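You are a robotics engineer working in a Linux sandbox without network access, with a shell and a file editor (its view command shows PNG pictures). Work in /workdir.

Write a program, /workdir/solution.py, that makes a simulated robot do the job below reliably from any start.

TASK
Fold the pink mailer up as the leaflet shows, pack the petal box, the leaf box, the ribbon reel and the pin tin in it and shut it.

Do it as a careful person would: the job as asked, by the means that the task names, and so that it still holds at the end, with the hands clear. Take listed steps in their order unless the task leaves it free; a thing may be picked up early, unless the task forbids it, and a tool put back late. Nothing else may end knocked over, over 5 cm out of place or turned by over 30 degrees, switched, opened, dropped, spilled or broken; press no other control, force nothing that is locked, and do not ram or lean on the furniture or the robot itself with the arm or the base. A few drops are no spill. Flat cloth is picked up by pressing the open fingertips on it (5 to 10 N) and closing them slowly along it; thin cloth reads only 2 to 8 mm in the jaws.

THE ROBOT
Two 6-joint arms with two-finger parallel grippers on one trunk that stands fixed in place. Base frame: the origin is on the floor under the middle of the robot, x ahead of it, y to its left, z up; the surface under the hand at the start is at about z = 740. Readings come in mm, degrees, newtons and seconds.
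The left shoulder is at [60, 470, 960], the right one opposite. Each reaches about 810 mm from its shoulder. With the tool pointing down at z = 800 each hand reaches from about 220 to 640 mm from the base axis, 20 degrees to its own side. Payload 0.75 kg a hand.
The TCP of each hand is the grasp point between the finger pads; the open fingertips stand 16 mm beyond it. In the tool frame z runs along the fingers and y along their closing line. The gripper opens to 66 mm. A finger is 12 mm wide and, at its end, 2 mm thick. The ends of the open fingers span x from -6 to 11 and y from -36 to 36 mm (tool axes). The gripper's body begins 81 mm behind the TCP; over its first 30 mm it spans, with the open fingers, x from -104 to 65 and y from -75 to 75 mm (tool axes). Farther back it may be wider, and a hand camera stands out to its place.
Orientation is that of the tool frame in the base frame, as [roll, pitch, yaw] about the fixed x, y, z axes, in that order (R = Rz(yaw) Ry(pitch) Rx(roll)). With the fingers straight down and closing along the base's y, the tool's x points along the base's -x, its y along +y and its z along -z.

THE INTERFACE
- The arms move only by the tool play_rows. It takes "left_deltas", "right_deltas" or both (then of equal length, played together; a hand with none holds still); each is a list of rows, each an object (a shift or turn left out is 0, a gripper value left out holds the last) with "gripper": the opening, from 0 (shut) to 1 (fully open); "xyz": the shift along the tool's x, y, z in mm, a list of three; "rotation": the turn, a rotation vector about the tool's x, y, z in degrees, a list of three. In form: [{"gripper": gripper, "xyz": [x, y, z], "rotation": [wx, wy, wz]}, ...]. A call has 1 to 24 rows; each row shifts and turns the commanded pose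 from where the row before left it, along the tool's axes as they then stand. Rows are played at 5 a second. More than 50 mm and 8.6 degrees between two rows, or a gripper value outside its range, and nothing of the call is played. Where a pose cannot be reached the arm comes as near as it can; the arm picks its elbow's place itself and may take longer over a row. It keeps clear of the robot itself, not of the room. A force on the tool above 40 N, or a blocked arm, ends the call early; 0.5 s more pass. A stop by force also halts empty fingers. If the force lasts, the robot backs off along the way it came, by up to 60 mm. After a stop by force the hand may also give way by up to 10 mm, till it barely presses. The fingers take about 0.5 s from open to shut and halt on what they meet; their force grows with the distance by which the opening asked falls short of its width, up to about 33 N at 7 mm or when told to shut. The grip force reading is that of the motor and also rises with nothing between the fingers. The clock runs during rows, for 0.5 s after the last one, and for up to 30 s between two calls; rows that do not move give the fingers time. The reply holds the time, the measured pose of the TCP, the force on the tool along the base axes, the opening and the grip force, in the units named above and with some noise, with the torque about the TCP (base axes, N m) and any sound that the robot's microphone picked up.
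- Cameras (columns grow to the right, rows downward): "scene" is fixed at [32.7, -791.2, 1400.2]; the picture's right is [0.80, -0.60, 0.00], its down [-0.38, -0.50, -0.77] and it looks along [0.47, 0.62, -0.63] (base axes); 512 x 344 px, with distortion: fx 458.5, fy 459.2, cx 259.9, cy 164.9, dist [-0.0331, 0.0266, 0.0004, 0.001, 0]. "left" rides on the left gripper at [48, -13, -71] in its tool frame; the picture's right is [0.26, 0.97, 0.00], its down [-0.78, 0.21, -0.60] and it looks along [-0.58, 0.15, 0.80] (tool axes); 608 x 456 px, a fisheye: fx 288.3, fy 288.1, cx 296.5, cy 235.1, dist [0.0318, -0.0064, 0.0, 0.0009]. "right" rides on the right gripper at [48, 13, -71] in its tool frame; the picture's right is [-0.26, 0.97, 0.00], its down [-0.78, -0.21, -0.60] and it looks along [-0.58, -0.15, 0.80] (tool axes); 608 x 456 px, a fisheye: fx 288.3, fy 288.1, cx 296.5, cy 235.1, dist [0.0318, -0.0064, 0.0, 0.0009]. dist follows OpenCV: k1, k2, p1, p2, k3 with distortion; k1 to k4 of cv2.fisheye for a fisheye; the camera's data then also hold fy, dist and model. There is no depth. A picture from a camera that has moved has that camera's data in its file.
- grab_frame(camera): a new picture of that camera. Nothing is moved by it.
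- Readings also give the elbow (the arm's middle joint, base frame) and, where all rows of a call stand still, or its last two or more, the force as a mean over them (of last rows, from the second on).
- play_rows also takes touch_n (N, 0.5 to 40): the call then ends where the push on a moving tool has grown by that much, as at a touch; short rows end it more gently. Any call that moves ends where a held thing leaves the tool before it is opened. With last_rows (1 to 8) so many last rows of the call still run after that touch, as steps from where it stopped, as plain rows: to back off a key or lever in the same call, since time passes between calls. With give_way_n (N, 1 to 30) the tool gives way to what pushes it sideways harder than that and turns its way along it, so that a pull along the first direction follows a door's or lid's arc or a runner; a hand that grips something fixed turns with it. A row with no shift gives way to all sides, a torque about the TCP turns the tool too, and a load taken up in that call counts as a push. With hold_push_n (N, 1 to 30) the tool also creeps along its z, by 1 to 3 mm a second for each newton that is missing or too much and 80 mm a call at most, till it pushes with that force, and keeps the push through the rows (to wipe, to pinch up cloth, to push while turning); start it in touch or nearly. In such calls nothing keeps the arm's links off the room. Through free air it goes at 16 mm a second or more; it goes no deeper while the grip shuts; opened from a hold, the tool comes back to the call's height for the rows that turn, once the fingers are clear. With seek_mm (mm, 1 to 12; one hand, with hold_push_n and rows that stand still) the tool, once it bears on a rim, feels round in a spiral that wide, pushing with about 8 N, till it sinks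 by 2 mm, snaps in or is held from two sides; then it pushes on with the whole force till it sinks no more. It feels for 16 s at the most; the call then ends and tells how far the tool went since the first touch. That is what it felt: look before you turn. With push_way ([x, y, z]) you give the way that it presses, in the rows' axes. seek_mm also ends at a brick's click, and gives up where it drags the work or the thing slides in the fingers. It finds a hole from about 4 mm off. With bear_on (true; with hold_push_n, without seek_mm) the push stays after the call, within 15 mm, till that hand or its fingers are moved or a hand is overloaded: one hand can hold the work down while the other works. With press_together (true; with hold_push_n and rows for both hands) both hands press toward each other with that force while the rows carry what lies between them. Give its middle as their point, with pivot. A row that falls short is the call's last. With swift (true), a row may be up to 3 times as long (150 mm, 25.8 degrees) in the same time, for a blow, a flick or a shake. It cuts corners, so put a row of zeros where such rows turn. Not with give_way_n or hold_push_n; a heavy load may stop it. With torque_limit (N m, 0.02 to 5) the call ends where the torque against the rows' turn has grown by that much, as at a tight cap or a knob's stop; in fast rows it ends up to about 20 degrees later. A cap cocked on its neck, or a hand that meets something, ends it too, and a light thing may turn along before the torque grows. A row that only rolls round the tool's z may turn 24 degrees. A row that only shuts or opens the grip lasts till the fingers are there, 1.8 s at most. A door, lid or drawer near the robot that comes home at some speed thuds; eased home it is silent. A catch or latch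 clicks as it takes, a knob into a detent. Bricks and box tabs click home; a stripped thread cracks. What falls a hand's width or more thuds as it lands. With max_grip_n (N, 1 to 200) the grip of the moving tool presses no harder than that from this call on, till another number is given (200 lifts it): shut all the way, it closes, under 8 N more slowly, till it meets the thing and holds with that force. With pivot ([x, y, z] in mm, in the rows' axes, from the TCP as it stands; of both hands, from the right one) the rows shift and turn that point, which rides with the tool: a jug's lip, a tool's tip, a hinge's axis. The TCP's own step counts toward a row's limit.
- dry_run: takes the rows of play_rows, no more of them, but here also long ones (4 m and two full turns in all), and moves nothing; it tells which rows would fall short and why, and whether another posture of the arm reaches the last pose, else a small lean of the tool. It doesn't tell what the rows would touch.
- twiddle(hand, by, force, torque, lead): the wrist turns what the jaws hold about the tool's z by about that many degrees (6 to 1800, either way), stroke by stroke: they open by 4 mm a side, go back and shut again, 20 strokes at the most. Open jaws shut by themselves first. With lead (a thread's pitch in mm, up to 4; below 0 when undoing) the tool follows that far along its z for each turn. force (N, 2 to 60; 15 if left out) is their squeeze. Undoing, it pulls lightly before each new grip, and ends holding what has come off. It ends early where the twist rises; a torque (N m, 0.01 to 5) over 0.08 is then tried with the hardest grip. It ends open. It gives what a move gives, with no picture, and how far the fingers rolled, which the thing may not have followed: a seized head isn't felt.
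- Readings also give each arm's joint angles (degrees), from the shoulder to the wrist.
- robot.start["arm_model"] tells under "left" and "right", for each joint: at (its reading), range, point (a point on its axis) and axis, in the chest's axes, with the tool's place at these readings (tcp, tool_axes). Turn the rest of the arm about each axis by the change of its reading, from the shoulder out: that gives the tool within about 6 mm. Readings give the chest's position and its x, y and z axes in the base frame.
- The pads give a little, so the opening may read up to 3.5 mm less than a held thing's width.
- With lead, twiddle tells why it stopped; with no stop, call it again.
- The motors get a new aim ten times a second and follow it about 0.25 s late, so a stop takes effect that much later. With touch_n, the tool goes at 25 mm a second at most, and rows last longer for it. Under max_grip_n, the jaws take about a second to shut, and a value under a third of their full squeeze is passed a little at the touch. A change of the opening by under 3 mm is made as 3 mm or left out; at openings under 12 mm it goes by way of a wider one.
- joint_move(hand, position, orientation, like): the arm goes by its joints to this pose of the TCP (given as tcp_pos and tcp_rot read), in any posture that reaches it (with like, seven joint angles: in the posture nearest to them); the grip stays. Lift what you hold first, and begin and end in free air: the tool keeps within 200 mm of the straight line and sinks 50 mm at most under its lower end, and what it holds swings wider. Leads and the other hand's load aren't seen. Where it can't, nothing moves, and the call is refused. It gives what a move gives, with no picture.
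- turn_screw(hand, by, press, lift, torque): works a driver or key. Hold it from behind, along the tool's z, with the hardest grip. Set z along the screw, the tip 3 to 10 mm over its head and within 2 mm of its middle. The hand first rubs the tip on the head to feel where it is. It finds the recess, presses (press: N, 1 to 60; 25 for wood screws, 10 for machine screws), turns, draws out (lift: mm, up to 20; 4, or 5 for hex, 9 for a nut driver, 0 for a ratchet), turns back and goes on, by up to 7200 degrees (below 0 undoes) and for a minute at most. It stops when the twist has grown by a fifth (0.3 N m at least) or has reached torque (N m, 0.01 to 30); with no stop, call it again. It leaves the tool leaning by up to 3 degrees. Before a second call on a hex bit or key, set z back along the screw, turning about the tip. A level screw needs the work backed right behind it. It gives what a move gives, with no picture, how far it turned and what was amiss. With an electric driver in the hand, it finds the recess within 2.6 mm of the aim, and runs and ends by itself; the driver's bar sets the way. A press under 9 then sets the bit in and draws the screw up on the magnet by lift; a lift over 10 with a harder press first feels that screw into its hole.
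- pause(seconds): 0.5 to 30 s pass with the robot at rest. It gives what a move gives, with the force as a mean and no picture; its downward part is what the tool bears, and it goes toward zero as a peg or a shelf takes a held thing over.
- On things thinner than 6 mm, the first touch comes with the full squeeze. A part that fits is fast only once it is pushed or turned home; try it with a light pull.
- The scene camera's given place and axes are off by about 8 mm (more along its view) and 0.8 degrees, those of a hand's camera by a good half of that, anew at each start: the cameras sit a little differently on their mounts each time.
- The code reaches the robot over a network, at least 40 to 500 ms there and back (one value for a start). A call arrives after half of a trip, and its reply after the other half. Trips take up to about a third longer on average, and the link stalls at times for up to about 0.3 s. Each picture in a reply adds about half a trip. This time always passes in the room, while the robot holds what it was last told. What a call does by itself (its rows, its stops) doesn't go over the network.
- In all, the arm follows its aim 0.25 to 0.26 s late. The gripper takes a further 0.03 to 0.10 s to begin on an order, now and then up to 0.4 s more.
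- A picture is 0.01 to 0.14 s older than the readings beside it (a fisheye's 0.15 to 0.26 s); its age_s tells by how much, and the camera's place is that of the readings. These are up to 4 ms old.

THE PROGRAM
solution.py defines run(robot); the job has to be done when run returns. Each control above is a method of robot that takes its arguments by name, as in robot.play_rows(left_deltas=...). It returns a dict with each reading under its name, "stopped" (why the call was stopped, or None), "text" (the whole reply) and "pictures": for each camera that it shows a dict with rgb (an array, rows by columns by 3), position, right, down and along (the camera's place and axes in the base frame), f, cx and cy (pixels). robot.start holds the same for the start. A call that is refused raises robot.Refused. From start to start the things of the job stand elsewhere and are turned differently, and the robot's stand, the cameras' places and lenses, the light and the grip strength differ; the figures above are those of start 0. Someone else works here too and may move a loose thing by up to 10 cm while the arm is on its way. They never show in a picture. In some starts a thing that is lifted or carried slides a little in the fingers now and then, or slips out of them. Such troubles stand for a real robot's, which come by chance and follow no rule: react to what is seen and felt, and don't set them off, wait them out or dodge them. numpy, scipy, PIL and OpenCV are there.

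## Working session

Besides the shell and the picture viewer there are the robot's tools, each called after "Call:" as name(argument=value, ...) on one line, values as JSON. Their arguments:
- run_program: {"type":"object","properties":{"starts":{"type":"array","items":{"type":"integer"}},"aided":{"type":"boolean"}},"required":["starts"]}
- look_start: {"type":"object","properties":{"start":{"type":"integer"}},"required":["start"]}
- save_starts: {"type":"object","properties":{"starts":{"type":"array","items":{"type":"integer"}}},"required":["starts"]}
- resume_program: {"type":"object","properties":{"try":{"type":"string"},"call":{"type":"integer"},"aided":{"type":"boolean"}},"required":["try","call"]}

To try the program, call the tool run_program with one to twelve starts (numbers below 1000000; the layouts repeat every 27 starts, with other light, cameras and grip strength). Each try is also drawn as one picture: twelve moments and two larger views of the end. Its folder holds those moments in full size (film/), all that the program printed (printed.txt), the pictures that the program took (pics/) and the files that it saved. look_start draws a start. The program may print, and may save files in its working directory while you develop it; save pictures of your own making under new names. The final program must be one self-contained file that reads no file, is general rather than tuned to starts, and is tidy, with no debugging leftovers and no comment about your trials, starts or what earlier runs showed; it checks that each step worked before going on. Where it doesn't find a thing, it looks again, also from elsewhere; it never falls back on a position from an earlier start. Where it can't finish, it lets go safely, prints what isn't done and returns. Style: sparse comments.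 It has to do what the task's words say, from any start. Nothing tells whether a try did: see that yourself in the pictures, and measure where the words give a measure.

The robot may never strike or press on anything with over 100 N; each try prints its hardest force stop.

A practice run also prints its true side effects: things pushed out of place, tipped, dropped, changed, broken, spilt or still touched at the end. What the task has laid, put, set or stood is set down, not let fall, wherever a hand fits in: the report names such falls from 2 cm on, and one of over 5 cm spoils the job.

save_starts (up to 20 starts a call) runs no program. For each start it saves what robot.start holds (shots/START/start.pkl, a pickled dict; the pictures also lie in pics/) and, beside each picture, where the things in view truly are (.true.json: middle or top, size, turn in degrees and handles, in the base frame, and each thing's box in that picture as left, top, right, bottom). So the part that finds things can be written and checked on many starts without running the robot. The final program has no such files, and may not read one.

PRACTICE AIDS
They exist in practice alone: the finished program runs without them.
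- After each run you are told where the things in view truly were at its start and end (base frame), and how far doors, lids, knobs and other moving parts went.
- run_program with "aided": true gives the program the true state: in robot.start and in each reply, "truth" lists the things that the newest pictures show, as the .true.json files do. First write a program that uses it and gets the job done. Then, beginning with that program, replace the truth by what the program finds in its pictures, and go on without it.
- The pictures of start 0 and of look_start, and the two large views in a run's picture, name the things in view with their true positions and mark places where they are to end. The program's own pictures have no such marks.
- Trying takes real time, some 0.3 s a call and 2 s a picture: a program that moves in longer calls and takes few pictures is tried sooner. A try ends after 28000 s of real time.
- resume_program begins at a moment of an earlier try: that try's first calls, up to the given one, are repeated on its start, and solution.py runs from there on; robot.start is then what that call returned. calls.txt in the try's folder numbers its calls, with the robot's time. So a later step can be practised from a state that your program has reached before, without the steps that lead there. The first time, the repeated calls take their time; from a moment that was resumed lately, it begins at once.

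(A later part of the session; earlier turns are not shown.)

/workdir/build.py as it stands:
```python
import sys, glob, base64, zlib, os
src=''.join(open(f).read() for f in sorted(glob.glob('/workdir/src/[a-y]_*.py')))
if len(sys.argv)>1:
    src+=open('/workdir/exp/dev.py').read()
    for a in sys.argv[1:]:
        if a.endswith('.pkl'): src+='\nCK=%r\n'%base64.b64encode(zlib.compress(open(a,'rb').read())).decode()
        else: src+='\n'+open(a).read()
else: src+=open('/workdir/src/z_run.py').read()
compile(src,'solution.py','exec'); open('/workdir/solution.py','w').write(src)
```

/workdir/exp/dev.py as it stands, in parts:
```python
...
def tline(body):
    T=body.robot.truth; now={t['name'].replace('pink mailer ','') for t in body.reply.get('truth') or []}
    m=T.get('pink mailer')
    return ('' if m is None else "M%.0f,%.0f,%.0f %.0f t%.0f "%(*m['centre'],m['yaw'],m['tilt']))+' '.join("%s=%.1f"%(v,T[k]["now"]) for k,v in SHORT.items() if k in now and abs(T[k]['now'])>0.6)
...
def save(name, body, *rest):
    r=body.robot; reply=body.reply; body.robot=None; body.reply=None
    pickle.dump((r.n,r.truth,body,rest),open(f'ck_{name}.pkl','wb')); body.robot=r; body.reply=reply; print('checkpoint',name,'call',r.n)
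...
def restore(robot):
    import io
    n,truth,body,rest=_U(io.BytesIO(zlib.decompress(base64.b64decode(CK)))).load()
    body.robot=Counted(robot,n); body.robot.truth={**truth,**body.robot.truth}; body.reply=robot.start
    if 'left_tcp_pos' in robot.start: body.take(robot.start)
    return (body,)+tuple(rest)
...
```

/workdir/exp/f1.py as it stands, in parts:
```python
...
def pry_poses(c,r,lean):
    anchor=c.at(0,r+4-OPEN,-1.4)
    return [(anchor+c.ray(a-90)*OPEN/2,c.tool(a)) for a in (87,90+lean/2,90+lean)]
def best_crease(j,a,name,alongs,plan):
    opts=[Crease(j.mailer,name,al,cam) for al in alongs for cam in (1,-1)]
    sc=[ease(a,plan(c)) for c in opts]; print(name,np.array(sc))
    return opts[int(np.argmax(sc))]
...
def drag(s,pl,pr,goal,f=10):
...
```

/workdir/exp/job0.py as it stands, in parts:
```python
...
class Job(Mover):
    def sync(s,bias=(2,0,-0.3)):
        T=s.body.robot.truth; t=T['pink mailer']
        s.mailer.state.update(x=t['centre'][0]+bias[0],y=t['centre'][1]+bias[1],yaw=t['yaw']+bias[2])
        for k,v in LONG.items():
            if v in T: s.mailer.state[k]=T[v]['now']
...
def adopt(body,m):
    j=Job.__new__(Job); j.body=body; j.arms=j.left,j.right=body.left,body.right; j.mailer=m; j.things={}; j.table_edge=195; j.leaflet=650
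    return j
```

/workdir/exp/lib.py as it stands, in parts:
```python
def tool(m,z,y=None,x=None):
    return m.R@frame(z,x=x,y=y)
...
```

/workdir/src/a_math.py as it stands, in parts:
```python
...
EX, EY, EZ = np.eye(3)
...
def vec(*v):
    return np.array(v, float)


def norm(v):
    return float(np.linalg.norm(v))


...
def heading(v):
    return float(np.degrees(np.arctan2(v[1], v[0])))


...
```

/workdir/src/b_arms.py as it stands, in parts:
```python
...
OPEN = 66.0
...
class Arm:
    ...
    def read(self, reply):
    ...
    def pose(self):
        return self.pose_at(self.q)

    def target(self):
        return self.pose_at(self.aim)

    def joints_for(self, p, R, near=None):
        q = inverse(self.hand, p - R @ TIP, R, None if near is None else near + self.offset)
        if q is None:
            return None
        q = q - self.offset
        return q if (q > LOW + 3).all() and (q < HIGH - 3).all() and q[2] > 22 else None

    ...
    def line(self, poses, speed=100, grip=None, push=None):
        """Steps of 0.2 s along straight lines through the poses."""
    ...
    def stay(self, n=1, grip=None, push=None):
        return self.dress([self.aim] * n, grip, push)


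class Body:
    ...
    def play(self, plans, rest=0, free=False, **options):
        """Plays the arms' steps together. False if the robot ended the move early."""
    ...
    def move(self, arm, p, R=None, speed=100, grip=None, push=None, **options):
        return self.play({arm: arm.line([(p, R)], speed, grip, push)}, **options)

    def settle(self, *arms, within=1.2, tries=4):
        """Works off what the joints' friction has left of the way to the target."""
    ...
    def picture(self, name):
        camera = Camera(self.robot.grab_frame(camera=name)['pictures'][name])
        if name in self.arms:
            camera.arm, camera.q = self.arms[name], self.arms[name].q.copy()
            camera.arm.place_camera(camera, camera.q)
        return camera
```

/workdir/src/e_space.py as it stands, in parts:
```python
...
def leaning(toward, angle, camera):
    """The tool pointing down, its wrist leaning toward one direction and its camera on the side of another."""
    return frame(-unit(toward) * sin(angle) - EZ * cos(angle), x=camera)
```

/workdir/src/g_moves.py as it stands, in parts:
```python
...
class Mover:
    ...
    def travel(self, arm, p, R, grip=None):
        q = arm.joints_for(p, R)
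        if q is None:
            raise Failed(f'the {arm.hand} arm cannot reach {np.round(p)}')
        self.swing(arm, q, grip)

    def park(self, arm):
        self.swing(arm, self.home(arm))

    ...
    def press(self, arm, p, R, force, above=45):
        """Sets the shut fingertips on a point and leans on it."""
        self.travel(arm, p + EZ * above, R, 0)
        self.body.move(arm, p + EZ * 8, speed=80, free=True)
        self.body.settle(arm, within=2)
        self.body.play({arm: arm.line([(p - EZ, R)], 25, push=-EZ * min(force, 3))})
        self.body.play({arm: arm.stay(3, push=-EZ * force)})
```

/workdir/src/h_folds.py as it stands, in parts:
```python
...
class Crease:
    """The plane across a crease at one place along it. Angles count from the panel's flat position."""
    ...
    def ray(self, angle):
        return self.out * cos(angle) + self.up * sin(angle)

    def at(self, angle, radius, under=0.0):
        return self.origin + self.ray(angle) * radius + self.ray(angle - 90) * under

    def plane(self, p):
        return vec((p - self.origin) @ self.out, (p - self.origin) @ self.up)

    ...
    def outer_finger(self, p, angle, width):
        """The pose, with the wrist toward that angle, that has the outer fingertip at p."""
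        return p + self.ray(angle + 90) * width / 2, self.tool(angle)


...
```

Call:
resume_program(try="runs/017_start17", call=82, aided=true)

```text
start 17: the program crashed; ended at 233 s after 41 calls; force stops 0; side effects: kit box is still touched; picture: runs/022_start17/film.png
truly, at the start (base frame, mm): pink mailer middle [313.0, 48.0, 741.0], turned -88.0 degrees; petal box middle [377.0, 341.0, 749.0], turned -130.0 degrees; pink mailer inside top [317.0, 48.0, 743.0], turned -88.0 degrees; leaf box middle [284.0, -254.0, 748.0], turned -111.0 degrees; ribbon reel middle [543.0, 245.0, 749.0], turned -92.0 degrees; pin tin middle [466.0, -199.0, 748.0], turned -123.0 degrees; pink mailer left inner wall middle [307.0, 222.0, 741.0], turned to 0.0 degrees (shut 90.0, open 0.0); pink mailer left wall top middle [308.0, 193.0, 741.0], turned to 0.0 degrees (shut 90.0, open 0.0); pink mailer left outer wall middle [309.0, 163.0, 741.0], turned to -0.0 degrees (shut 90.0, open 0.0); pink mailer left back ear middle [389.0, 160.0, 741.0], turned to 0.0 degrees (shut 90.0, open 0.0); pink mailer right wall top middle [318.0, -96.0, 741.0], turned to 0.0 degrees (shut 90.0, open 0.0); pink mailer right inner wall middle [319.0, -126.0, 741.0], turned to 0.0 degrees (shut 90.0, open 0.0); pink mailer right front ear middle [237.0, -63.0, 741.0], turned to -0.0 degrees (shut 90.0, open 0.0); pink mailer right outer wall middle [317.0, -67.0, 741.0], turned to -0.0 degrees (shut 90.0, open 0.0); pink mailer left front ear middle [230.0, 154.0, 741.0], turned to -0.0 degrees (shut 90.0, open 0.0); pink mailer left lid wing middle [471.0, 150.0, 741.0], turned to 0.0 degrees (shut 90.0, open 0.0)
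truly, at the end (base frame, mm): pink mailer middle [360.0, 36.0, 741.0], turned -144.0 degrees; petal box middle [377.0, 341.0, 749.0], turned -130.0 degrees; pink mailer inside top [362.0, 33.0, 743.0], turned -144.0 degrees; leaf box middle [330.0, -400.0, 748.0], turned -111.0 degrees; ribbon reel middle [543.0, 245.0, 749.0], turned -92.0 degrees; pin tin middle [480.0, -401.0, 748.0], turned -123.0 degrees; pink mailer front wall middle [312.0, 101.0, 742.0], turned to 0.6 degrees (shut 90.0, open 0.0); pink mailer left front ear middle [400.0, 165.0, 742.0], turned to 0.0 degrees (shut 90.0, open 0.0); pink mailer left outer wall middle [453.0, 104.0, 742.0], turned to 0.0 degrees (shut 90.0, open 0.0); pink mailer left wall top middle [477.0, 122.0, 742.0], turned to 0.1 degrees (shut 90.0, open 0.0); pink mailer right front ear middle [225.0, 36.0, 742.0], turned to 0.0 degrees (shut 90.0, open 0.0); pink mailer back wall middle [408.0, -29.0, 742.0], turned to 0.0 degrees (shut 90.0, open 0.0); pink mailer left inner wall middle [500.0, 139.0, 742.0], turned to -0.0 degrees (shut 90.0, open 0.0); pink mailer left back ear middle [495.0, 36.0, 742.0], turned to 0.1 degrees (shut 90.0, open 0.0); pink mailer right outer wall middle [267.0, -32.0, 742.0], turned to 0.0 degrees (shut 90.0, open 0.0); pink mailer right wall top middle [243.0, -49.0, 742.0], turned to 0.0 degrees (shut 90.0, open 0.0)
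truly, parts that move: pink mailer left inner wall turns from 90 (shut) to 0 (open) degrees: 0 at the start, 0 to 0 on the way, -0 at the end; pink mailer left wall top turns from 90 (shut) to 0 (open) degrees: 0 at the start, 0 to 0.1 on the way, 0.1 at the end; pink mailer left outer wall turns from 90 (shut) to 0 (open) degrees: -0 at the start, -0 to -0 on the way, 0 at the end; pink mailer left back ear turns from 90 (shut) to 0 (open) degrees: 0 at the start, 0 to 0.1 on the way, 0.1 at the end; pink mailer right wall top turns from 90 (shut) to 0 (open) degrees: 0 at the start, 0 to 0 on the way, 0 at the end; pink mailer right inner wall turns from 90 (shut) to 0 (open) degrees: 0 at the start, 0 to 0 on the way, 0 at the end; pink mailer right front ear turns from 90 (shut) to 0 (open) degrees: -0 at the start, -0 to -0 on the way, 0 at the end; pink mailer right outer wall turns from 90 (shut) to 0 (open) degrees: -0 at the start, -0 to -0 on the way, 0 at the end
.4  744. ] e [ 1.2 -4.8  2. ] F [9.2 1.6 7.4] w 0.0 | M354,32,742 -143 t0 
M358,33,742 -144 t0 
flap [-50.  -50.   -0.5 -50.    5.9 -50. ]
[104] down in [-12.4   3. ] out [52.9  0.1] th 0 r 53 psi 87 ax 1 F [-2.3 11.9 22.6] 65.4 0.1 M358,33,742 -144 t0 
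[105] squeeze in [-5.   2.6] out [52.3 -0. ] th -0 r 52 psi 87 ax 0 F [-0.8  8.4 23.1] 57.3 6.4 M361,29,742 -144 t0 
[106] 99 in [-5.5  2.8] out [50.8 10.8] th 12 r 52 psi 98 ax -0 F [ 2.8  4.6 14.3] 56.8 9.8 M362,30,742 -144 t0 T=12.1
[107] 111 in [-5.5  3. ] out [40.7 18.2] th 24 r 45 psi 108 ax 0 F [ 5.3  6.7 20.8] 48.6 0.0 M362,30,742 -144 t0 
[108] 123 in [-5.8  3.2] out [36.6 25.7] th 35 r 45 psi 118 ax 1 F [ 5.8  3.7 22.3] 47.9 0.1 M362,30,742 -144 t0 
[109] 135 in [-5.9  3.3] out [30.9 32.6] th 47 r 45 psi 129 ax 1 F [ 8.4  4.7 28.4] 47.0 0.0 M362,30,742 -144 t0 
[111] open in [-7.9  3.4] out [38.1 48.4] th 52 r 62 psi 134 ax -1 F [ 0.5 -0.6 13.1] 64.3 0.2 M362,32,742 -144 t0 
[113] up in [-25.1  38.8] out [21.7 85.1] th 76 r 88 psi 135 ax -1 F [-1.1 -5.8 -3.1] 65.9 0.1 M361,34,742 -144 t0 
front [-50. -50. -50. -50.]
[119] down in [-7.5  2.9] out [57.8 -0.1] th -0 r 58 psi 87 ax -1 F [ 2.   1.2 19.5] 65.4 0.1 M361,34,742 -144 t0 
[120] squeeze in [-5.9  2.9] out [56.3  0. ] th 0 r 56 psi 87 ax -1 F [-0.3  0.2 21.4] 62.3 4.2 M361,35,741 -144 t0 
[121] 99 in [-4.3  3.5] out [45.  10.4] th 13 r 46 psi 98 ax -1 F [ 0.9  0.5 15.4] 49.8 0.3 M360,36,741 -144 t0 
[122] 111 in [-5.   3.8] out [41.2 20.1] th 26 r 46 psi 109 ax -1 F [ 3.4 -0.4 18.4] 49.0 0.1 M360,36,741 -144 t0 
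[123] 123 in [-5.8  4.4] out [35.4 29.4] th 40 r 46 psi 121 ax -1 F [ 6.3 -0.2 19.2] 48.2 0.1 M360,36,741 -144 t0 
Traceback (most recent call last):
  File "solution.py", line 1060, in run
    pry(j,L,'front',(-40,40),53.2,45); j.park(L); j.sync()
    ~~~^^^^^^^^^^^^^^^^^^^^^^^^^^^^^^
  File "solution.py", line 1037, in pry
    body.play({a:a.line([(anchor+c.ray(k-90)*w/2,c.tool(k)) for k in np.linspace(last,t,4)[1:]],50)}); fsh(j,a,c,'%.0f'%t); last=t
                 ~~~~~~^^^^^^^^^^^^^^^^^^^^^^^^^^^^^^^^^^^^^^^^^^^^^^^^^^^^^^^^^^^^^^^^^^^^^^^^^^^^
  File "solution.py", line 306, in line
    raise Failed(f'the {self.hand} arm cannot reach {np.round(b[0])}')
<run_path>.Failed: the left arm cannot reach [353. 116. 760.]
```

```bash
cd /workdir; head -3 runs/022_start17/printed.txt | cut -c1-200
```

```text
[95] dragged l p [345.8 125.4 743.8] e [-6.6 -4.   1.8] F [-10.7  -0.9  18.6] w 0.0 | M354,32,742 -143 t0 
[95] dragged r p [ 387.4 -113.4  744. ] e [ 1.2 -4.8  2. ] F [9.2 1.6 7.4] w 0.0 | M354,32,742 -143 t0 
M358,33,742 -144 t0 
```

```bash
cd /workdir; cat >> exp/f1.py <<'E'
def lat(body,a):
    p,R=a.reading; M=vec(*body.reply[a.hand+'_moment'])+np.cross(R[:,2]*0.1997,a.force)
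    return np.cross(M,R[:,2])/0.2157
_fsh=fsh
def fsh(j,a,c,tag):
    p,R=a.pose(); body=j.body; z=c.plane(c.origin-R[:,2]); psi=heading(z); o=c.ray(psi-90)*a.width/2; t=c.plane(p+o); L=lat(body,a)
    print('[%d]'%body.robot.n,tag,'in',c.plane(p-o),'out',t,'th %.1f r %.0f psi %.0f ax %.0f'%(heading(t),norm(t),psi,(p-c.origin)@c.axis),'Fz %.0f'%a.force[2],'lat',vec(L@c.ray(psi-90),L@c.axis),a.width,body.reply[a.hand+'_grasp_force'],tline(body))
def pry(j,a,name,alongs,r,leans,N=18,G=10,speed=100):
    body=j.body; c=best_crease(j,a,name,alongs,lambda c:pry_poses(c,r,30)); p,R=pry_poses(c,r,30)[0]
    j.travel(a,p+EZ*45,R,OPEN); body.move(a,p+EZ*6,free=True); body.settle(a)
    body.move(a,p-EZ*1.5,speed=20,push=-3*EZ); side=np.sign(R[:,1]@c.out); a.lever=-side*15
    body.play({a:a.stay(3,push=-N*EZ)})
    body.play({a:a.stay(8,grip=50)},max_grip_n=G); fsh(j,a,c,'squeeze')
    w=a.width; anchor=a.target()[0]-c.ray(-3)*w/2; a.lever=-side*w/2; last=87
    for t in leans:
        t+=90
        if t==last: body.play({a:a.stay(20)})
        else: body.play({a:[(a.joints_for(anchor+c.ray(k-90)*w/2,c.tool(k),a.aim),a.grip,a.push) for k in np.linspace(last,t,1+int(np.ceil(abs(t-last)/7)))[1:]]},rest=1)
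        fsh(j,a,c,'%.0f'%t); last=t
    body.play({a:a.stay(2,push=-3*EZ)})
    body.play({a:a.stay(3,grip=OPEN)},max_grip_n=200)
    body.play({a:a.stay(2,push=np.zeros(3))}); a.lever=0
    body.move(a,a.target()[0]+c.ray(last-30)*45); fsh(j,a,c,'up')
E
cat > exp/e12.py <<'E'
def run(robot):
    body,m=restore(robot); L,R=body.left,body.right; j=adopt(body,m); j.sync(); L.lever=R.lever=0
    pry(j,L,'front',(-40,),53.2,(7,7,7,-3,30)); j.sync()
    pry(j,L,'left front ear',(-75,),50.5,(15,15,45)); j.sync()
    pry(j,L,'left inner',(0,),51.3,(20,20,55)); j.sync()
E
python3 build.py exp/lib.py exp/job0.py exp/f1.py exp/e12.py runs/017_start17/ck_p1.pkl
```

```text
(no output)
```

Call:
resume_program(try="runs/017_start17", call=82, aided=true)

```text
start 17: the program ran to its end; ended at 247 s after 42 calls; force stops 0; side effects: kit box right front ear is still touched; kit box left side is still touched; picture: runs/023_start17/film.png
truly, at the start (base frame, mm): pink mailer middle [313.0, 48.0, 741.0], turned -88.0 degrees; petal box middle [377.0, 341.0, 749.0], turned -130.0 degrees; pink mailer inside top [317.0, 48.0, 743.0], turned -88.0 degrees; leaf box middle [284.0, -254.0, 748.0], turned -111.0 degrees; ribbon reel middle [543.0, 245.0, 749.0], turned -92.0 degrees; pin tin middle [466.0, -199.0, 748.0], turned -123.0 degrees; pink mailer left inner wall middle [307.0, 222.0, 741.0], turned to 0.0 degrees (shut 90.0, open 0.0); pink mailer left wall top middle [308.0, 193.0, 741.0], turned to 0.0 degrees (shut 90.0, open 0.0); pink mailer left outer wall middle [309.0, 163.0, 741.0], turned to -0.0 degrees (shut 90.0, open 0.0); pink mailer left back ear middle [389.0, 160.0, 741.0], turned to 0.0 degrees (shut 90.0, open 0.0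); pink mailer right wall top middle [318.0, -96.0, 741.0], turned to 0.0 degrees (shut 90.0, open 0.0); pink mailer right inner wall middle [319.0, -126.0, 741.0], turned to 0.0 degrees (shut 90.0, open 0.0); pink mailer right front ear middle [237.0, -63.0, 741.0], turned to -0.0 degrees (shut 90.0, open 0.0); pink mailer right outer wall middle [317.0, -67.0, 741.0], turned to -0.0 degrees (shut 90.0, open 0.0); pink mailer left front ear middle [230.0, 154.0, 741.0], turned to -0.0 degrees (shut 90.0, open 0.0); pink mailer left lid wing middle [471.0, 150.0, 741.0], turned to 0.0 degrees (shut 90.0, open 0.0)
truly, at the end (base frame, mm): pink mailer middle [333.0, 9.0, 771.0], turned -136.0 degrees; petal box middle [377.0, 341.0, 749.0], turned -130.0 degrees; pink mailer inside top [336.0, 6.0, 772.0], turned -136.0 degrees; leaf box middle [330.0, -400.0, 748.0], turned -111.0 degrees; ribbon reel middle [543.0, 245.0, 749.0], turned -92.0 degrees; pin tin middle [480.0, -401.0, 748.0], turned -123.0 degrees; pink mailer left wall top middle [437.0, 110.0, 782.0], turned to 0.7 degrees (shut 90.0, open 0.0); pink mailer left inner wall middle [458.0, 130.0, 784.0], turned to -0.0 degrees (shut 90.0, open 0.0); pink mailer left outer wall middle [416.0, 89.0, 780.0], turned to -0.8 degrees (shut 90.0, open 0.0); pink mailer left front ear middle [356.0, 137.0, 802.0], turned to 20.9 degrees (shut 90.0, open 0.0); pink mailer left back ear middle [466.0, 28.0, 770.0], turned to 0.1 degrees (shut 90.0, open 0.0); pink mailer front wall middle [277.0, 66.0, 786.0], turned to 9.7 degrees (shut 90.0, open 0.0); pink mailer back wall middle [389.0, -48.0, 762.0], turned to 1.2 degrees (shut 90.0, open 0.0); pink mailer left lid wing middle [514.0, -39.0, 762.0],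 turned to 0.0 degrees (shut 90.0, open 0.0); pink mailer lid middle [444.0, -105.0, 754.0], turned to 1.1 degrees (shut 90.0, open 0.0); pink mailer right outer wall middle [250.0, -70.0, 762.0], turned to 0.1 degrees (shut 90.0, open 0.0)
truly, parts that move: pink mailer left inner wall turns from 90 (shut) to 0 (open) degrees: 0 at the start, -0.2 to 0 on the way, -0 at the end; pink mailer left wall top turns from 90 (shut) to 0 (open) degrees: 0 at the start, 0 to 0.7 on the way, 0.7 at the end; pink mailer left outer wall turns from 90 (shut) to 0 (open) degrees: -0 at the start, -0.8 to 1.8 on the way, -0.8 at the end; pink mailer left back ear turns from 90 (shut) to 0 (open) degrees: 0 at the start, 0 to 0.1 on the way, 0.1 at the end; pink mailer right wall top turns from 90 (shut) to 0 (open) degrees: 0 at the start, 0 to 0 on the way, 0 at the end; pink mailer right inner wall turns from 90 (shut) to 0 (open) degrees: 0 at the start, 0 to 0 on the way, -0 at the end; pink mailer right front ear turns from 90 (shut) to 0 (open) degrees: -0 at the start, -0 to -0 on the way, 0 at the end; pink mailer right outer wall turns from 90 (shut) to 0 (open) degrees: -0 at the start, -0 to 0.2 on the way, 0.1 at the end
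.8  0.2] th 0.3 r 54 psi 87 ax -1 Fz 29 lat [1.7 0.5] 56.8 8.0 M353,23,742 -130 t0 
[88] 97 in [-3.3  3.3] out [52.5 10.3] th 11.1 r 54 psi 97 ax -1 Fz 26 lat [7.5 0.9] 56.3 8.7 M353,23,741 -130 t0 F=11.0
[89] 97 in [-3.3  3.3] out [52.3 10.3] th 11.1 r 53 psi 97 ax -1 Fz 27 lat [8.4 0.3] 56.1 8.7 M353,23,741 -130 t0 F=11.0
[90] 97 in [-3.5  3.4] out [52.1 10.4] th 11.2 r 53 psi 97 ax -1 Fz 28 lat [7.5 2.5] 56.1 8.2 M353,23,741 -130 t0 F=11.0
[91] 87 in [-3.   3.1] out [53.5  0.6] th 0.7 r 54 psi 87 ax -1 Fz 16 lat [-8.1  0.8] 56.6 10.1 M353,23,742 -130 t0 
[92] 120 in [-4.6  4.2] out [42.7 30.4] th 35.4 r 52 psi 119 ax -0 Fz 28 lat [22.9  2.5] 54.0 8.5 M353,23,741 -130 t0 F=33.8
[96] up in [-8.1 38.9] out [48.6 72.1] th 56.0 r 87 psi 120 ax -0 Fz -3 lat [-6.5 -1.9] 65.7 0.0 M357,19,742 -131 t0 F=12.1
left front ear [-50.   12.4]
[101] squeeze in [-10.2  -0.5] out [49.3 -3. ] th -3.5 r 49 psi 88 ax 1 Fz 20 lat [-6.1 -6. ] 59.5 9.6 M356,19,749 -131 t7 F=7.5 Lo=1.7
[102] 105 in [-10.5   0.3] out [46.4 13.8] th 16.5 r 48 psi 103 ax 0 Fz 22 lat [  3.9 -11.8] 58.4 8.5 M356,19,749 -131 t7 F=7.5 Lfe=19.2 Lo=1.7
[103] 105 in [-10.3   0.4] out [46.3 13.9] th 16.7 r 48 psi 103 ax 0 Fz 22 lat [  3.4 -11.2] 58.2 8.7 M356,19,749 -131 t7 F=7.5 Lfe=19.3 Lo=1.7
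[104] 135 in [-9.8  1.8] out [33.2 34.9] th 46.5 r 48 psi 128 ax -2 Fz 30 lat [ 21.5 -10.4] 54.2 8.4 M355,20,749 -132 t7 F=7.4 Lfe=47.7 Lo=1.8
   [105] {'stopped in row 2 (left hand)': 'the held thing left the tool; the commanded pose is now the measured one'}
STOP stopped in row 2 (left hand): the held thing left the tool; the commanded pose is now the measured one []
[108] up in [-25.9  47.1] out [21.8 92.5] th 76.7 r 95 psi 134 ax 2 Fz -3 lat [-2.2  0.6] 65.9 0.0 M350,15,742 -133 t0 F=9.6 Lfe=20.9 Lo=0.9
left inner [-50.    9.1]
[117] squeeze in [-9.4  1.8] out [50.8 -0.8] th -0.9 r 51 psi 88 ax 3 Fz 20 lat [-4.9 -1.2] 60.2 9.0 M351,15,742 -133 t0 F=9.6 Lfe=20.9
[118] 110 in [-8.8  2.7] out [39.7 17. ] th 23.2 r 43 psi 106 ax 0 Fz 17 lat [ 6.  -0.7] 50.5 0.0 M351,13,742 -131 t0 F=9.6 Lfe=20.9
[119] 110 in [-8.9  2.7] out [39.5 17.2] th 23.5 r 43 psi 107 ax 0 Fz 17 lat [6.6 1. ] 50.5 0.0 M351,13,742 -131 t0 F=9.6 Lfe=20.9
[120] 145 in [-10.3   4.3] out [24.4 38.1] th 57.4 r 45 psi 134 ax -1 Fz 27 lat [23.4 -0.3] 48.4 0.0 M351,12,742 -131 t0 F=9.6 Lfe=20.9
[124] up in [-24.9  44. ] out [12.6 97.9] th 82.7 r 99 psi 145 ax 3 Fz -3 lat [-2.3  1.5] 65.7 0.0 M333,9,771 -136 t8 F=9.7 B=1.2 L=1.1 Lfe=20.9 Lo=-0.8 Lt=0.7
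```

```bash
cd /workdir; cat >> exp/f1.py <<'E'
def pry(j,a,name,alongs,r,lean,N=22,G=14):
    body=j.body; c=best_crease(j,a,name,alongs,lambda c:pry_poses(c,r,lean)); p,R=pry_poses(c,r,lean)[0]
    j.travel(a,p+EZ*45,R,OPEN); body.move(a,p+EZ*6,free=True); body.settle(a)
    side=np.sign(R[:,1]@c.out); w=r+4.5
    body.move(a,p-EZ*2,speed=20,push=-4*EZ)
    body.play({a:[s for g in np.linspace(OPEN,w,4)[1:] for s in a.stay(1,grip=g)]},rest=1); fsh(j,a,c,'closed')
    a.lever=-side*15; body.play({a:a.stay(3,push=-N*EZ)})
    body.play({a:a.stay(4,grip=w-9)},max_grip_n=G); fsh(j,a,c,'squeeze')
    w=a.width; anchor=a.target()[0]-c.ray(-3)*w/2; a.lever=-side*w/2
    body.play({a:[(a.joints_for(anchor+c.ray(k-90)*w/2,c.tool(k),a.aim),a.grip,a.push) for k in np.linspace(87,90+lean,2+int(lean/6))[1:]]},rest=1)
    fsh(j,a,c,'lifted'); ok=a.width>a.grip+1
    body.play({a:a.stay(3,grip=OPEN)},max_grip_n=200); fsh(j,a,c,'open')
    body.play({a:a.stay(2,push=np.zeros(3))}); a.lever=0
    body.move(a,a.target()[0]+c.ray(70)*45); fsh(j,a,c,'up')
    return ok
E
cat > exp/e12.py <<'E'
def run(robot):
    body,m=restore(robot); L,R=body.left,body.right; j=adopt(body,m); j.sync(); L.lever=R.lever=0
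    pry(j,L,'front',(-40,),53.2,32); j.sync()
    j.press(R,m.at(55,25,3),leaning(m.R@vec(0.8,0.6,0),35,-EX),12)
    c=Crease(m,'front',-35,1); th=m.state['front']; w=30
    E=lambda t:c.at(t,53.2,1.4); f=c.ray(90-22-5.6)
    body.move(L,*c.outer_finger(E(th)+c.out*15+EZ*25,68,w),grip=w,free=True)
    low=E(th)-f*(c.plane(E(th))[1]-1.5)/f[2]; d=norm(E(th)-low)
    body.move(L,*c.outer_finger(low+c.out*10,68,w),free=True); body.settle(L); fsh(j,L,c,'low')
    body.move(L,*c.outer_finger(low,68,w),speed=30); fsh(j,L,c,'in')
    for t in (25,40,55): body.move(L,*c.outer_finger(E(t)-f*d,68,w),speed=40); fsh(j,L,c,t)
    last=55
    for top,wait in ((75,0),(100,0),(100,25),(115,0),(130,0),(145,0)):
        psi=lambda t:np.clip(t-25,68,110)
        body.play({L:L.line([c.outer_finger(c.at(t,43,1.4),psi(t),w) for t in np.linspace(last,top,5)[1:]],50)},rest=wait+1); fsh(j,L,c,'top %d'%top)
        last=top*0.67-20
        body.play({L:L.line([c.outer_finger(c.at(t,43,1.4),psi(t),w) for t in np.linspace(top,last,5)[1:]],50)},rest=1); fsh(j,L,c,'  back')
E
python3 build.py exp/lib.py exp/job0.py exp/f1.py exp/e12.py runs/017_start17/ck_p1.pkl
```

```text
(no output)
```

Call:
resume_program(try="runs/017_start17", call=82, aided=true)

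```text
start 17: the program crashed; ended at 183 s after 18 calls; force stops 1, the hardest at 40 N; side effects: kit box is still touched; picture: runs/024_start17/film.png
truly, at the start (base frame, mm): pink mailer middle [313.0, 48.0, 741.0], turned -88.0 degrees; petal box middle [377.0, 341.0, 749.0], turned -130.0 degrees; pink mailer inside top [317.0, 48.0, 743.0], turned -88.0 degrees; leaf box middle [284.0, -254.0, 748.0], turned -111.0 degrees; ribbon reel middle [543.0, 245.0, 749.0], turned -92.0 degrees; pin tin middle [466.0, -199.0, 748.0], turned -123.0 degrees; pink mailer left inner wall middle [307.0, 222.0, 741.0], turned to 0.0 degrees (shut 90.0, open 0.0); pink mailer left wall top middle [308.0, 193.0, 741.0], turned to 0.0 degrees (shut 90.0, open 0.0); pink mailer left outer wall middle [309.0, 163.0, 741.0], turned to -0.0 degrees (shut 90.0, open 0.0); pink mailer left back ear middle [389.0, 160.0, 741.0], turned to 0.0 degrees (shut 90.0, open 0.0); pink mailer right wall top middle [318.0, -96.0, 741.0], turned to 0.0 degrees (shut 90.0, open 0.0); pink mailer right inner wall middle [319.0, -126.0, 741.0], turned to 0.0 degrees (shut 90.0, open 0.0); pink mailer right front ear middle [237.0, -63.0, 741.0], turned to -0.0 degrees (shut 90.0, open 0.0); pink mailer right outer wall middle [317.0, -67.0, 741.0], turned to -0.0 degrees (shut 90.0, open 0.0); pink mailer left front ear middle [230.0, 154.0, 741.0], turned to -0.0 degrees (shut 90.0, open 0.0); pink mailer left lid wing middle [471.0, 150.0, 741.0], turned to 0.0 degrees (shut 90.0, open 0.0)
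truly, at the end (base frame, mm): pink mailer middle [359.0, 17.0, 741.0], turned -131.0 degrees; petal box middle [377.0, 341.0, 749.0], turned -130.0 degrees; pink mailer inside top [362.0, 15.0, 743.0], turned -131.0 degrees; ribbon reel middle [543.0, 245.0, 749.0], turned -92.0 degrees; pink mailer right outer wall middle [284.0, -69.0, 742.0], turned to 0.2 degrees (shut 90.0, open 0.0); pink mailer right back ear middle [348.0, -117.0, 742.0], turned to 0.0 degrees (shut 90.0, open 0.0); pink mailer back wall middle [421.0, -36.0, 741.0], turned to 0.0 degrees (shut 90.0, open 0.0); pink mailer front wall middle [299.0, 70.0, 747.0], turned to 11.3 degrees (shut 90.0, open 0.0); pink mailer right wall top middle [264.0, -92.0, 742.0], turned to 0.0 degrees (shut 90.0, open 0.0); pink mailer left front ear middle [371.0, 151.0, 746.0], turned to 0.0 degrees (shut 90.0, open 0.0); pink mailer right inner wall middle [245.0, -114.0, 742.0], turned to 0.0 degrees (shut 90.0, open 0.0); pink mailer right front ear middle [228.0, -12.0, 746.0], turned to 0.0 degrees (shut 90.0, open 0.0); pink mailer right lid wing middle [418.0, -161.0, 742.0], turned to 0.0 degrees (shut 90.0, open 0.0); pink mailer left outer wall middle [435.0, 104.0, 742.0], turned to 0.0 degrees (shut 90.0, open 0.0); pink mailer lid middle [480.0, -88.0, 741.0], turned to -0.0 degrees (shut 90.0, open 0.0); pink mailer left wall top middle [455.0, 127.0, 742.0], turned to 0.1 degrees (shut 90.0, open 0.0)
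truly, parts that move: pink mailer left inner wall turns from 90 (shut) to 0 (open) degrees: 0 at the start, 0 to 0 on the way, -0 at the end; pink mailer left wall top turns from 90 (shut) to 0 (open) degrees: 0 at the start, 0 to 0.1 on the way, 0.1 at the end; pink mailer left outer wall turns from 90 (shut) to 0 (open) degrees: -0 at the start, -0 to 0.1 on the way, 0 at the end; pink mailer left back ear turns from 90 (shut) to 0 (open) degrees: 0 at the start, 0 to 0.1 on the way, 0.1 at the end; pink mailer right wall top turns from 90 (shut) to 0 (open) degrees: 0 at the start, 0 to 0 on the way, 0 at the end; pink mailer right inner wall turns from 90 (shut) to 0 (open) degrees: 0 at the start, 0 to 0 on the way, 0 at the end; pink mailer right front ear turns from 90 (shut) to 0 (open) degrees: -0 at the start, -0 to -0 on the way, 0 at the end; pink mailer right outer wall turns from 90 (shut) to 0 (open) degrees: -0 at the start, -0 to 0.2 on the way, 0.2 at the end
front [1.2 1.5]
[89] closed in [-4.2  3. ] out [54.5  0.2] th 0.2 r 54 psi 87 ax -2 Fz 16 lat [3.8 1.2] 58.7 3.2 M353,23,742 -130 t0 
[91] squeeze in [-3.2  3.1] out [53.3  0.4] th 0.4 r 53 psi 87 ax -1 Fz 29 lat [-1.8  1.7] 56.6 11.6 M353,23,742 -130 t0 
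   [92] {'stopped in row 7 (left hand)': 'the force on the tool passed its limit at 40 N (the readings are from after the stop); the commanded pose is now the measured one'}
STOP stopped in row 7 (left hand): the force on the tool passed its limit at 40 N (the readings are from after the stop); the commanded pose is now the measured one []
[92] lifted in [-9.6  4.2] out [45.2 35.9] th 38.5 r 58 psi 120 ax -1 Fz 5 lat [-3.4 -0.7] 63.3 0.1 M358,17,742 -131 t0 F=11.3
[93] open in [-11.5   4.9] out [45.6 37.8] th 39.6 r 59 psi 120 ax -1 Fz -3 lat [0.2 0.1] 65.9 0.1 M359,17,742 -131 t0 F=11.3
[95] up in [ 1.4 50.1] out [59.1 82.1] th 54.2 r 101 psi 119 ax -2 Fz -3 lat [-10.6  -2. ] 65.9 0.0 M359,17,742 -131 t0 F=11.3
Traceback (most recent call last):
  File "solution.py", line 1100, in run
    body.move(L,*c.outer_finger(E(th)+c.out*15+EZ*25,68,w),grip=w,free=True)
    ~~~~~~~~~^^^^^^^^^^^^^^^^^^^^^^^^^^^^^^^^^^^^^^^^^^^^^^^^^^^^^^^^^^^^^^^
  File "solution.py", line 377, in move
    return self.play({arm: arm.line([(p, R)], speed, grip, push)}, **options)
                           ~~~~~~~~^^^^^^^^^^^^^^^^^^^^^^^^^^^^^
  File "solution.py", line 306, in line
    raise Failed(f'the {self.hand} arm cannot reach {np.round(b[0])}')
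<run_path>.Failed: the left arm cannot reach [303. 115. 781.]
```

```bash
cd /workdir; cat > exp/e13.py <<'E'
def run(robot):
    body,m=restore(robot); L,R=body.left,body.right; j=adopt(body,m); j.sync(); L.lever=R.lever=0
    for k in range(3):
        drag(j,(-110,-80),(110,80),(360,50,-165),8); j.sync(); print(tline(body))
        if abs(m.state['yaw']+165)<4: break
    j.park(L); j.park(R); body.picture('scene'); body.play({L:L.stay(1)}); j.sync(); print(tline(body)); save('p2',body,m)
E
python3 build.py exp/lib.py exp/job0.py exp/f1.py exp/e13.py runs/017_start17/ck_p1.pkl
```

```text
(no output)
```

Call:
resume_program(try="runs/017_start17", call=82, aided=true)

```text
start 17: the program ran to its end; ended at 205 s after 31 calls; force stops 0; side effects: none; picture: runs/025_start17/film.png
truly, at the start (base frame, mm): pink mailer middle [313.0, 48.0, 741.0], turned -88.0 degrees; petal box middle [377.0, 341.0, 749.0], turned -130.0 degrees; pink mailer inside top [317.0, 48.0, 743.0], turned -88.0 degrees; leaf box middle [284.0, -254.0, 748.0], turned -111.0 degrees; ribbon reel middle [543.0, 245.0, 749.0], turned -92.0 degrees; pin tin middle [466.0, -199.0, 748.0], turned -123.0 degrees; pink mailer left inner wall middle [307.0, 222.0, 741.0], turned to 0.0 degrees (shut 90.0, open 0.0); pink mailer left wall top middle [308.0, 193.0, 741.0], turned to 0.0 degrees (shut 90.0, open 0.0); pink mailer left outer wall middle [309.0, 163.0, 741.0], turned to -0.0 degrees (shut 90.0, open 0.0); pink mailer left back ear middle [389.0, 160.0, 741.0], turned to 0.0 degrees (shut 90.0, open 0.0); pink mailer right wall top middle [318.0, -96.0, 741.0], turned to 0.0 degrees (shut 90.0, open 0.0); pink mailer right inner wall middle [319.0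, -126.0, 741.0], turned to 0.0 degrees (shut 90.0, open 0.0); pink mailer right front ear middle [237.0, -63.0, 741.0], turned to -0.0 degrees (shut 90.0, open 0.0); pink mailer right outer wall middle [317.0, -67.0, 741.0], turned to -0.0 degrees (shut 90.0, open 0.0); pink mailer left front ear middle [230.0, 154.0, 741.0], turned to -0.0 degrees (shut 90.0, open 0.0); pink mailer left lid wing middle [471.0, 150.0, 741.0], turned to 0.0 degrees (shut 90.0, open 0.0)
truly, at the end (base frame, mm): pink mailer middle [361.0, 49.0, 742.0], turned -163.0 degrees; petal box middle [377.0, 341.0, 749.0], turned -130.0 degrees; pink mailer inside top [362.0, 45.0, 743.0], turned -163.0 degrees; leaf box middle [330.0, -400.0, 748.0], turned -111.0 degrees; ribbon reel middle [543.0, 245.0, 749.0], turned -92.0 degrees; pink mailer tuck flap middle [432.0, -176.0, 742.0], turned to 0.0 degrees (shut 90.0, open 0.0); pink mailer right lid wing middle [318.0, -134.0, 742.0], turned to 0.0 degrees (shut 90.0, open 0.0); pink mailer front wall middle [337.0, 126.0, 742.0], turned to 0.0 degrees (shut 90.0, open 0.0); pink mailer left front ear middle [441.0, 158.0, 742.0], turned to -0.0 degrees (shut 90.0, open 0.0); pink mailer lid middle [409.0, -104.0, 742.0], turned to 0.0 degrees (shut 90.0, open 0.0); pink mailer right front ear middle [233.0, 92.0, 742.0], turned to 0.1 degrees (shut 90.0, open 0.0); pink mailer right back ear middle [281.0, -60.0, 742.0], turned to 0.0 degrees (shut 90.0, open 0.0); pink mailer left outer wall middle [471.0, 84.0, 742.0], turned to 0.0 degrees (shut 90.0, open 0.0); pink mailer left wall top middle [499.0, 92.0, 742.0], turned to 0.1 degrees (shut 90.0, open 0.0); pink mailer left lid wing middle [501.0, -76.0, 742.0], turned to 0.0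 degrees (shut 90.0, open 0.0); pink mailer left inner wall middle [527.0, 101.0, 742.0], turned to -0.0 degrees (shut 90.0, open 0.0)
truly, parts that move: pink mailer left inner wall turns from 90 (shut) to 0 (open) degrees: 0 at the start, 0 to 0 on the way, -0 at the end; pink mailer left wall top turns from 90 (shut) to 0 (open) degrees: 0 at the start, 0 to 0.1 on the way, 0.1 at the end; pink mailer left outer wall turns from 90 (shut) to 0 (open) degrees: -0 at the start, -0 to -0 on the way, 0 at the end; pink mailer left back ear turns from 90 (shut) to 0 (open) degrees: 0 at the start, 0 to 0.1 on the way, 0.1 at the end; pink mailer right wall top turns from 90 (shut) to 0 (open) degrees: 0 at the start, 0 to 0 on the way, -0 at the end; pink mailer right inner wall turns from 90 (shut) to 0 (open) degrees: 0 at the start, 0 to 0 on the way, -0 at the end; pink mailer right front ear turns from 90 (shut) to 0 (open) degrees: -0 at the start, -0 to 0.1 on the way, 0.1 at the end; pink mailer right outer wall turns from 90 (shut) to 0 (open) degrees: -0 at the start, -0 to -0 on the way, 0 at the end
[92] dragged l p [446.5 159.  743.5] e [0.9 3.2 1.5] F [-8.9  4.1 14.3] w 0.0 | M363,45,741 -159 t0 
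[92] dragged r p [282.1 -59.8 743.2] e [ 7.6 -4.   1.2] F [  1.2 -10.6  15.4] w 0.0 | M363,45,741 -159 t0 
M363,46,742 -160 t0 
[107] dragged l p [445.6 156.6 743.6] e [0.  0.8 1.6] F [-6.5  5.7 12.8] w 0.0 | M362,48,741 -162 t0 
[107] dragged r p [283.1 -58.8 743.3] e [ 8.7 -3.   1.3] F [ 3.5 -8.8 13.4] w 0.0 | M362,48,741 -162 t0 
M361,49,742 -163 t0 
M361,49,742 -163 t0 
checkpoint p2 call 113
```

```bash
cd /workdir; python3 - <<'E'
s=open('exp/f1.py').read()
i=s.rindex("def pry(j,a,name,alongs,r,lean,N=22")
t=s[i:].replace("N=22,G=14","N=17,G=12").replace("a.grip,a.push) for k in np.linspace(87,90+lean,2+int(lean/6))[1:]]","a.grip,-EZ*(N-(k-87)*0.1)) for k in np.linspace(87,90+lean,2+int(lean/6))[1:]]")
open('exp/f1.py','w').write(s[:i]+t)
s=open('exp/e12.py').read()
s=s.replace("; L.lever=R.lever=0","").replace("pry(j,L,'front',(-40,),53.2,32)","pry(j,L,'front',(-30,),53.2,32)").replace("j.press(R,m.at(55,25,3),leaning(m.R@vec(0.8,0.6,0),35,-EX),12)","j.press(R,m.at(0,35,3),leaning(-EY,35,-EX),12)").replace("c=Crease(m,'front',-35,1)","c=best_crease(j,L,'front',(-30,),lambda c:[c.outer_finger(c.at(a,45),b,30) for a,b in ((5,68),(140,110))])")
s=s.replace("body.move(L,*c.outer_finger(E(th)+c.out*15+EZ*25,68,w),grip=w,free=True)","j.travel(L,*c.outer_finger(E(th)+c.out*15+EZ*35,68,w),grip=w)")
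open('exp/e12.py','w').write(s)
E
python3 build.py exp/lib.py exp/job0.py exp/f1.py exp/e12.py runs/025_start17/ck_p2.pkl
```

```text
(no output)
```

Call:
resume_program(try="runs/025_start17", call=113, aided=true)

```text
start 17: the program crashed; ended at 287 s after 34 calls; force stops 1, the hardest at 42 N; side effects: kit box is still touched; picture: runs/026_start17/film.png
truly, at the start (base frame, mm): pink mailer middle [313.0, 48.0, 741.0], turned -88.0 degrees; petal box middle [377.0, 341.0, 749.0], turned -130.0 degrees; pink mailer inside top [317.0, 48.0, 743.0], turned -88.0 degrees; leaf box middle [284.0, -254.0, 748.0], turned -111.0 degrees; ribbon reel middle [543.0, 245.0, 749.0], turned -92.0 degrees; pin tin middle [466.0, -199.0, 748.0], turned -123.0 degrees; pink mailer left inner wall middle [307.0, 222.0, 741.0], turned to 0.0 degrees (shut 90.0, open 0.0); pink mailer left wall top middle [308.0, 193.0, 741.0], turned to 0.0 degrees (shut 90.0, open 0.0); pink mailer left outer wall middle [309.0, 163.0, 741.0], turned to -0.0 degrees (shut 90.0, open 0.0); pink mailer left back ear middle [389.0, 160.0, 741.0], turned to 0.0 degrees (shut 90.0, open 0.0); pink mailer right wall top middle [318.0, -96.0, 741.0], turned to 0.0 degrees (shut 90.0, open 0.0); pink mailer right inner wall middle [319.0, -126.0, 741.0], turned to 0.0 degrees (shut 90.0, open 0.0); pink mailer right front ear middle [237.0, -63.0, 741.0], turned to -0.0 degrees (shut 90.0, open 0.0); pink mailer right outer wall middle [317.0, -67.0, 741.0], turned to -0.0 degrees (shut 90.0, open 0.0); pink mailer left front ear middle [230.0, 154.0, 741.0], turned to -0.0 degrees (shut 90.0, open 0.0); pink mailer left lid wing middle [471.0, 150.0, 741.0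], turned to 0.0 degrees (shut 90.0, open 0.0)
truly, at the end (base frame, mm): pink mailer middle [378.0, 37.0, 741.0], turned -163.0 degrees; petal box middle [377.0, 341.0, 749.0], turned -130.0 degrees; pink mailer inside top [379.0, 33.0, 743.0], turned -163.0 degrees; leaf box middle [330.0, -400.0, 748.0], turned -111.0 degrees; ribbon reel middle [543.0, 245.0, 749.0], turned -92.0 degrees; pink mailer back wall middle [401.0, -41.0, 742.0], turned to 0.0 degrees (shut 90.0, open 0.0); pink mailer front wall middle [355.0, 114.0, 742.0], turned to 0.2 degrees (shut 90.0, open 0.0); pink mailer left back ear middle [505.0, -8.0, 742.0], turned to 0.1 degrees (shut 90.0, open 0.0); pink mailer lid middle [424.0, -117.0, 742.0], turned to -0.0 degrees (shut 90.0, open 0.0); pink mailer left front ear middle [459.0, 144.0, 742.0], turned to 0.0 degrees (shut 90.0, open 0.0); pink mailer right back ear middle [297.0, -71.0, 742.0], turned to 0.1 degrees (shut 90.0, open 0.0); pink mailer left outer wall middle [488.0, 70.0, 742.0], turned to 0.3 degrees (shut 90.0, open 0.0); pink mailer right outer wall middle [268.0, 4.0, 742.0], turned to 0.2 degrees (shut 90.0, open 0.0); pink mailer right front ear middle [251.0, 82.0, 742.0], turned to 0.1 degrees (shut 90.0, open 0.0); pink mailer left lid wing middle [516.0, -90.0, 742.0], turned to 0.0 degrees (shut 90.0, open 0.0); pink mailer left wall top middle [517.0, 78.0, 742.0], turned to 0.1 degrees (shut 90.0, open 0.0)
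truly, parts that move: pink mailer left inner wall turns from 90 (shut) to 0 (open) degrees: 0 at the start, 0 to 0 on the way, 0 at the end; pink mailer left wall top turns from 90 (shut) to 0 (open) degrees: 0 at the start, 0 to 0.1 on the way, 0.1 at the end; pink mailer left outer wall turns from 90 (shut) to 0 (open) degrees: -0 at the start, -0 to 0.3 on the way, 0.3 at the end; pink mailer left back ear turns from 90 (shut) to 0 (open) degrees: 0 at the start, 0 to 0.1 on the way, 0.1 at the end; pink mailer right wall top turns from 90 (shut) to 0 (open) degrees: 0 at the start, 0 to 0 on the way, -0 at the end; pink mailer right inner wall turns from 90 (shut) to 0 (open) degrees: 0 at the start, 0 to 0 on the way, -0 at the end; pink mailer right front ear turns from 90 (shut) to 0 (open) degrees: -0 at the start, -0 to 0.1 on the way, 0.1 at the end; pink mailer right outer wall turns from 90 (shut) to 0 (open) degrees: -0 at the start, -0 to 0.2 on the way, 0.2 at the end
.4 0.5] 29.8 0.0 M362,49,741 -162 t0 
[136] 55 in [ 4.9 49.2] out [32.6 38.2] th 49.5 r 50 psi 68 ax -0 Fz -4 lat [1.  0.6] 29.8 0.1 M362,49,741 -162 t0 
[137] top 75 in [-13.7  52.5] out [14.  41.4] th 71.3 r 44 psi 68 ax 2 Fz 2 lat [ 3.9 -1.8] 29.8 0.0 M362,49,741 -162 t0 
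[138]   back in [10.6 31.1] out [38.3 20. ] th 27.6 r 43 psi 68 ax -3 Fz 3 lat [-1.4 -0.5] 29.8 0.0 M362,49,741 -162 t0 
[139] top 100 in [-34.3  50.6] out [-5.5 43. ] th 97.3 r 43 psi 75 ax -1 Fz 0 lat [ 4.9 -2.4] 29.8 0.0 M362,49,741 -162 t0 
[140]   back in [ 3.1 41.6] out [30.8 30.5] th 44.8 r 43 psi 68 ax -1 Fz -2 lat [-3.9  1.8] 29.8 0.0 M362,49,741 -162 t0 
[142] top 100 in [-34.5  51.3] out [-5.8 43.5] th 97.5 r 44 psi 75 ax -1 Fz 1 lat [ 3.9 -0.3] 29.8 0.1 M362,49,741 -162 t0 
[143]   back in [ 3.7 40.6] out [31.4 29.5] th 43.3 r 43 psi 68 ax -2 Fz -3 lat [-3.4  2.4] 29.8 0.0 M362,49,741 -162 t0 
[144] top 115 in [-41.7  48.9] out [-11.9  48.9] th 103.7 r 50 psi 90 ax 7 Fz 13 lat [10.8 -3.9] 29.8 0.1 M365,46,741 -162 t0 
[145]   back in [-2.3 45.2] out [25.4 34.2] th 53.4 r 43 psi 68 ax -1 Fz -3 lat [-2.9  1.3] 29.8 0.1 M365,46,741 -162 t0 
   [146] {'stopped in row 14 (left hand)': 'the force on the tool passed its limit at 42 N (the readings are from after the stop) (hand on the other arm); the commanded pose is now the measured one'}
STOP stopped in row 14 (left hand): the force on the tool passed its limit at 42 N (the readings are from after the stop) (hand on the other arm); the commanded pose is now the measured one []
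[146] top 130 in [-47.9  55.7] out [-18.3  59.3] th 107.2 r 62 psi 97 ax 21 Fz -0 lat [-6.8  2.8] 29.8 0.1 M378,37,741 -163 t0 
[147]   back in [-13.4  60. ] out [14.  48.2] th 73.8 r 50 psi 67 ax 1 Fz -2 lat [-5.1  3.1] 29.8 0.1 M378,37,741 -163 t0 
Traceback (most recent call last):
  File "solution.py", line 1108, in run
    body.play({L:L.line([c.outer_finger(c.at(t,43,1.4),psi(t),w) for t in np.linspace(last,top,5)[1:]],50)},rest=wait+1); fsh(j,L,c,'top %d'%top)
                 ~~~~~~^^^^^^^^^^^^^^^^^^^^^^^^^^^^^^^^^^^^^^^^^^^^^^^^^^^^^^^^^^^^^^^^^^^^^^^^^^^^^^^^^^^
  File "solution.py", line 306, in line
    raise Failed(f'the {self.hand} arm cannot reach {np.round(b[0])}')
<run_path>.Failed: the left arm cannot reach [391.  63. 762.]
```

```bash
cd /workdir; head -12 runs/026_start17/printed.txt | cut -c1-200
```

```text
front [1.6 1. ]
[119] closed in [-3.3  2.5] out [55.7 -0.4] th -0.4 r 56 psi 87 ax 1 Fz 17 lat [ 4.4 -1.8] 59.1 4.1 M361,50,742 -163 t0 
[121] squeeze in [-2.6  2.9] out [53.2  0. ] th 0.0 r 53 psi 87 ax 1 Fz 27 lat [ 1.1 -1.6] 55.9 10.3 M361,50,742 -162 t0 
[122] lifted in [-4.4  4.2] out [38.8 28.9] th 36.7 r 48 psi 120 ax 2 Fz 21 lat [14.3 -0.4] 49.8 0.0 M361,49,741 -162 t0 
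[123] open in [-6.4  4.4] out [47.1 36.4] th 37.7 r 60 psi 121 ax 1 Fz 27 lat [22.4 -1.8] 62.4 0.1 M362,47,742 -162 t0 
[125] up in [ 8.7 35.5] out [64.2 70.8] th 47.8 r 96 psi 122 ax -1 Fz -4 lat [-10.4   2.4] 65.8 0.1 M362,48,742 -162 t0 
front [ -4.8 -50. ]
[132] low in [36.8 12.9] out [64.5  1.7] th 1.5 r 64 psi 68 ax -0 Fz 3 lat [ 2.2 -1.7] 29.8 0.0 M362,49,741 -162 t0 
[133] in in [28.7 11.3] out [56.4  0.3] th 0.3 r 56 psi 68 ax -1 Fz 2 lat [ 2.8 -1.9] 29.8 0.1 M362,49,741 -162 t0 
[134] 25 in [21.3 28.9] out [49.  17.9] th 20.0 r 52 psi 68 ax -1 Fz -3 lat [ 1.4 -0.5] 29.8 0.1 M362,49,741 -162 t0 
[135] 40 in [14.3 40.3] out [42.  29.3] th 34.9 r 51 psi 68 ax -1 Fz -5 lat [1.4 0.5] 29.8 0.0 M362,49,741 -162 t0 
[136] 55 in [ 4.9 49.2] out [32.6 38.2] th 49.5 r 50 psi 68 ax -0 Fz -4 lat [1.  0.6] 29.8 0.1 M362,49,741 -162 t0 
```

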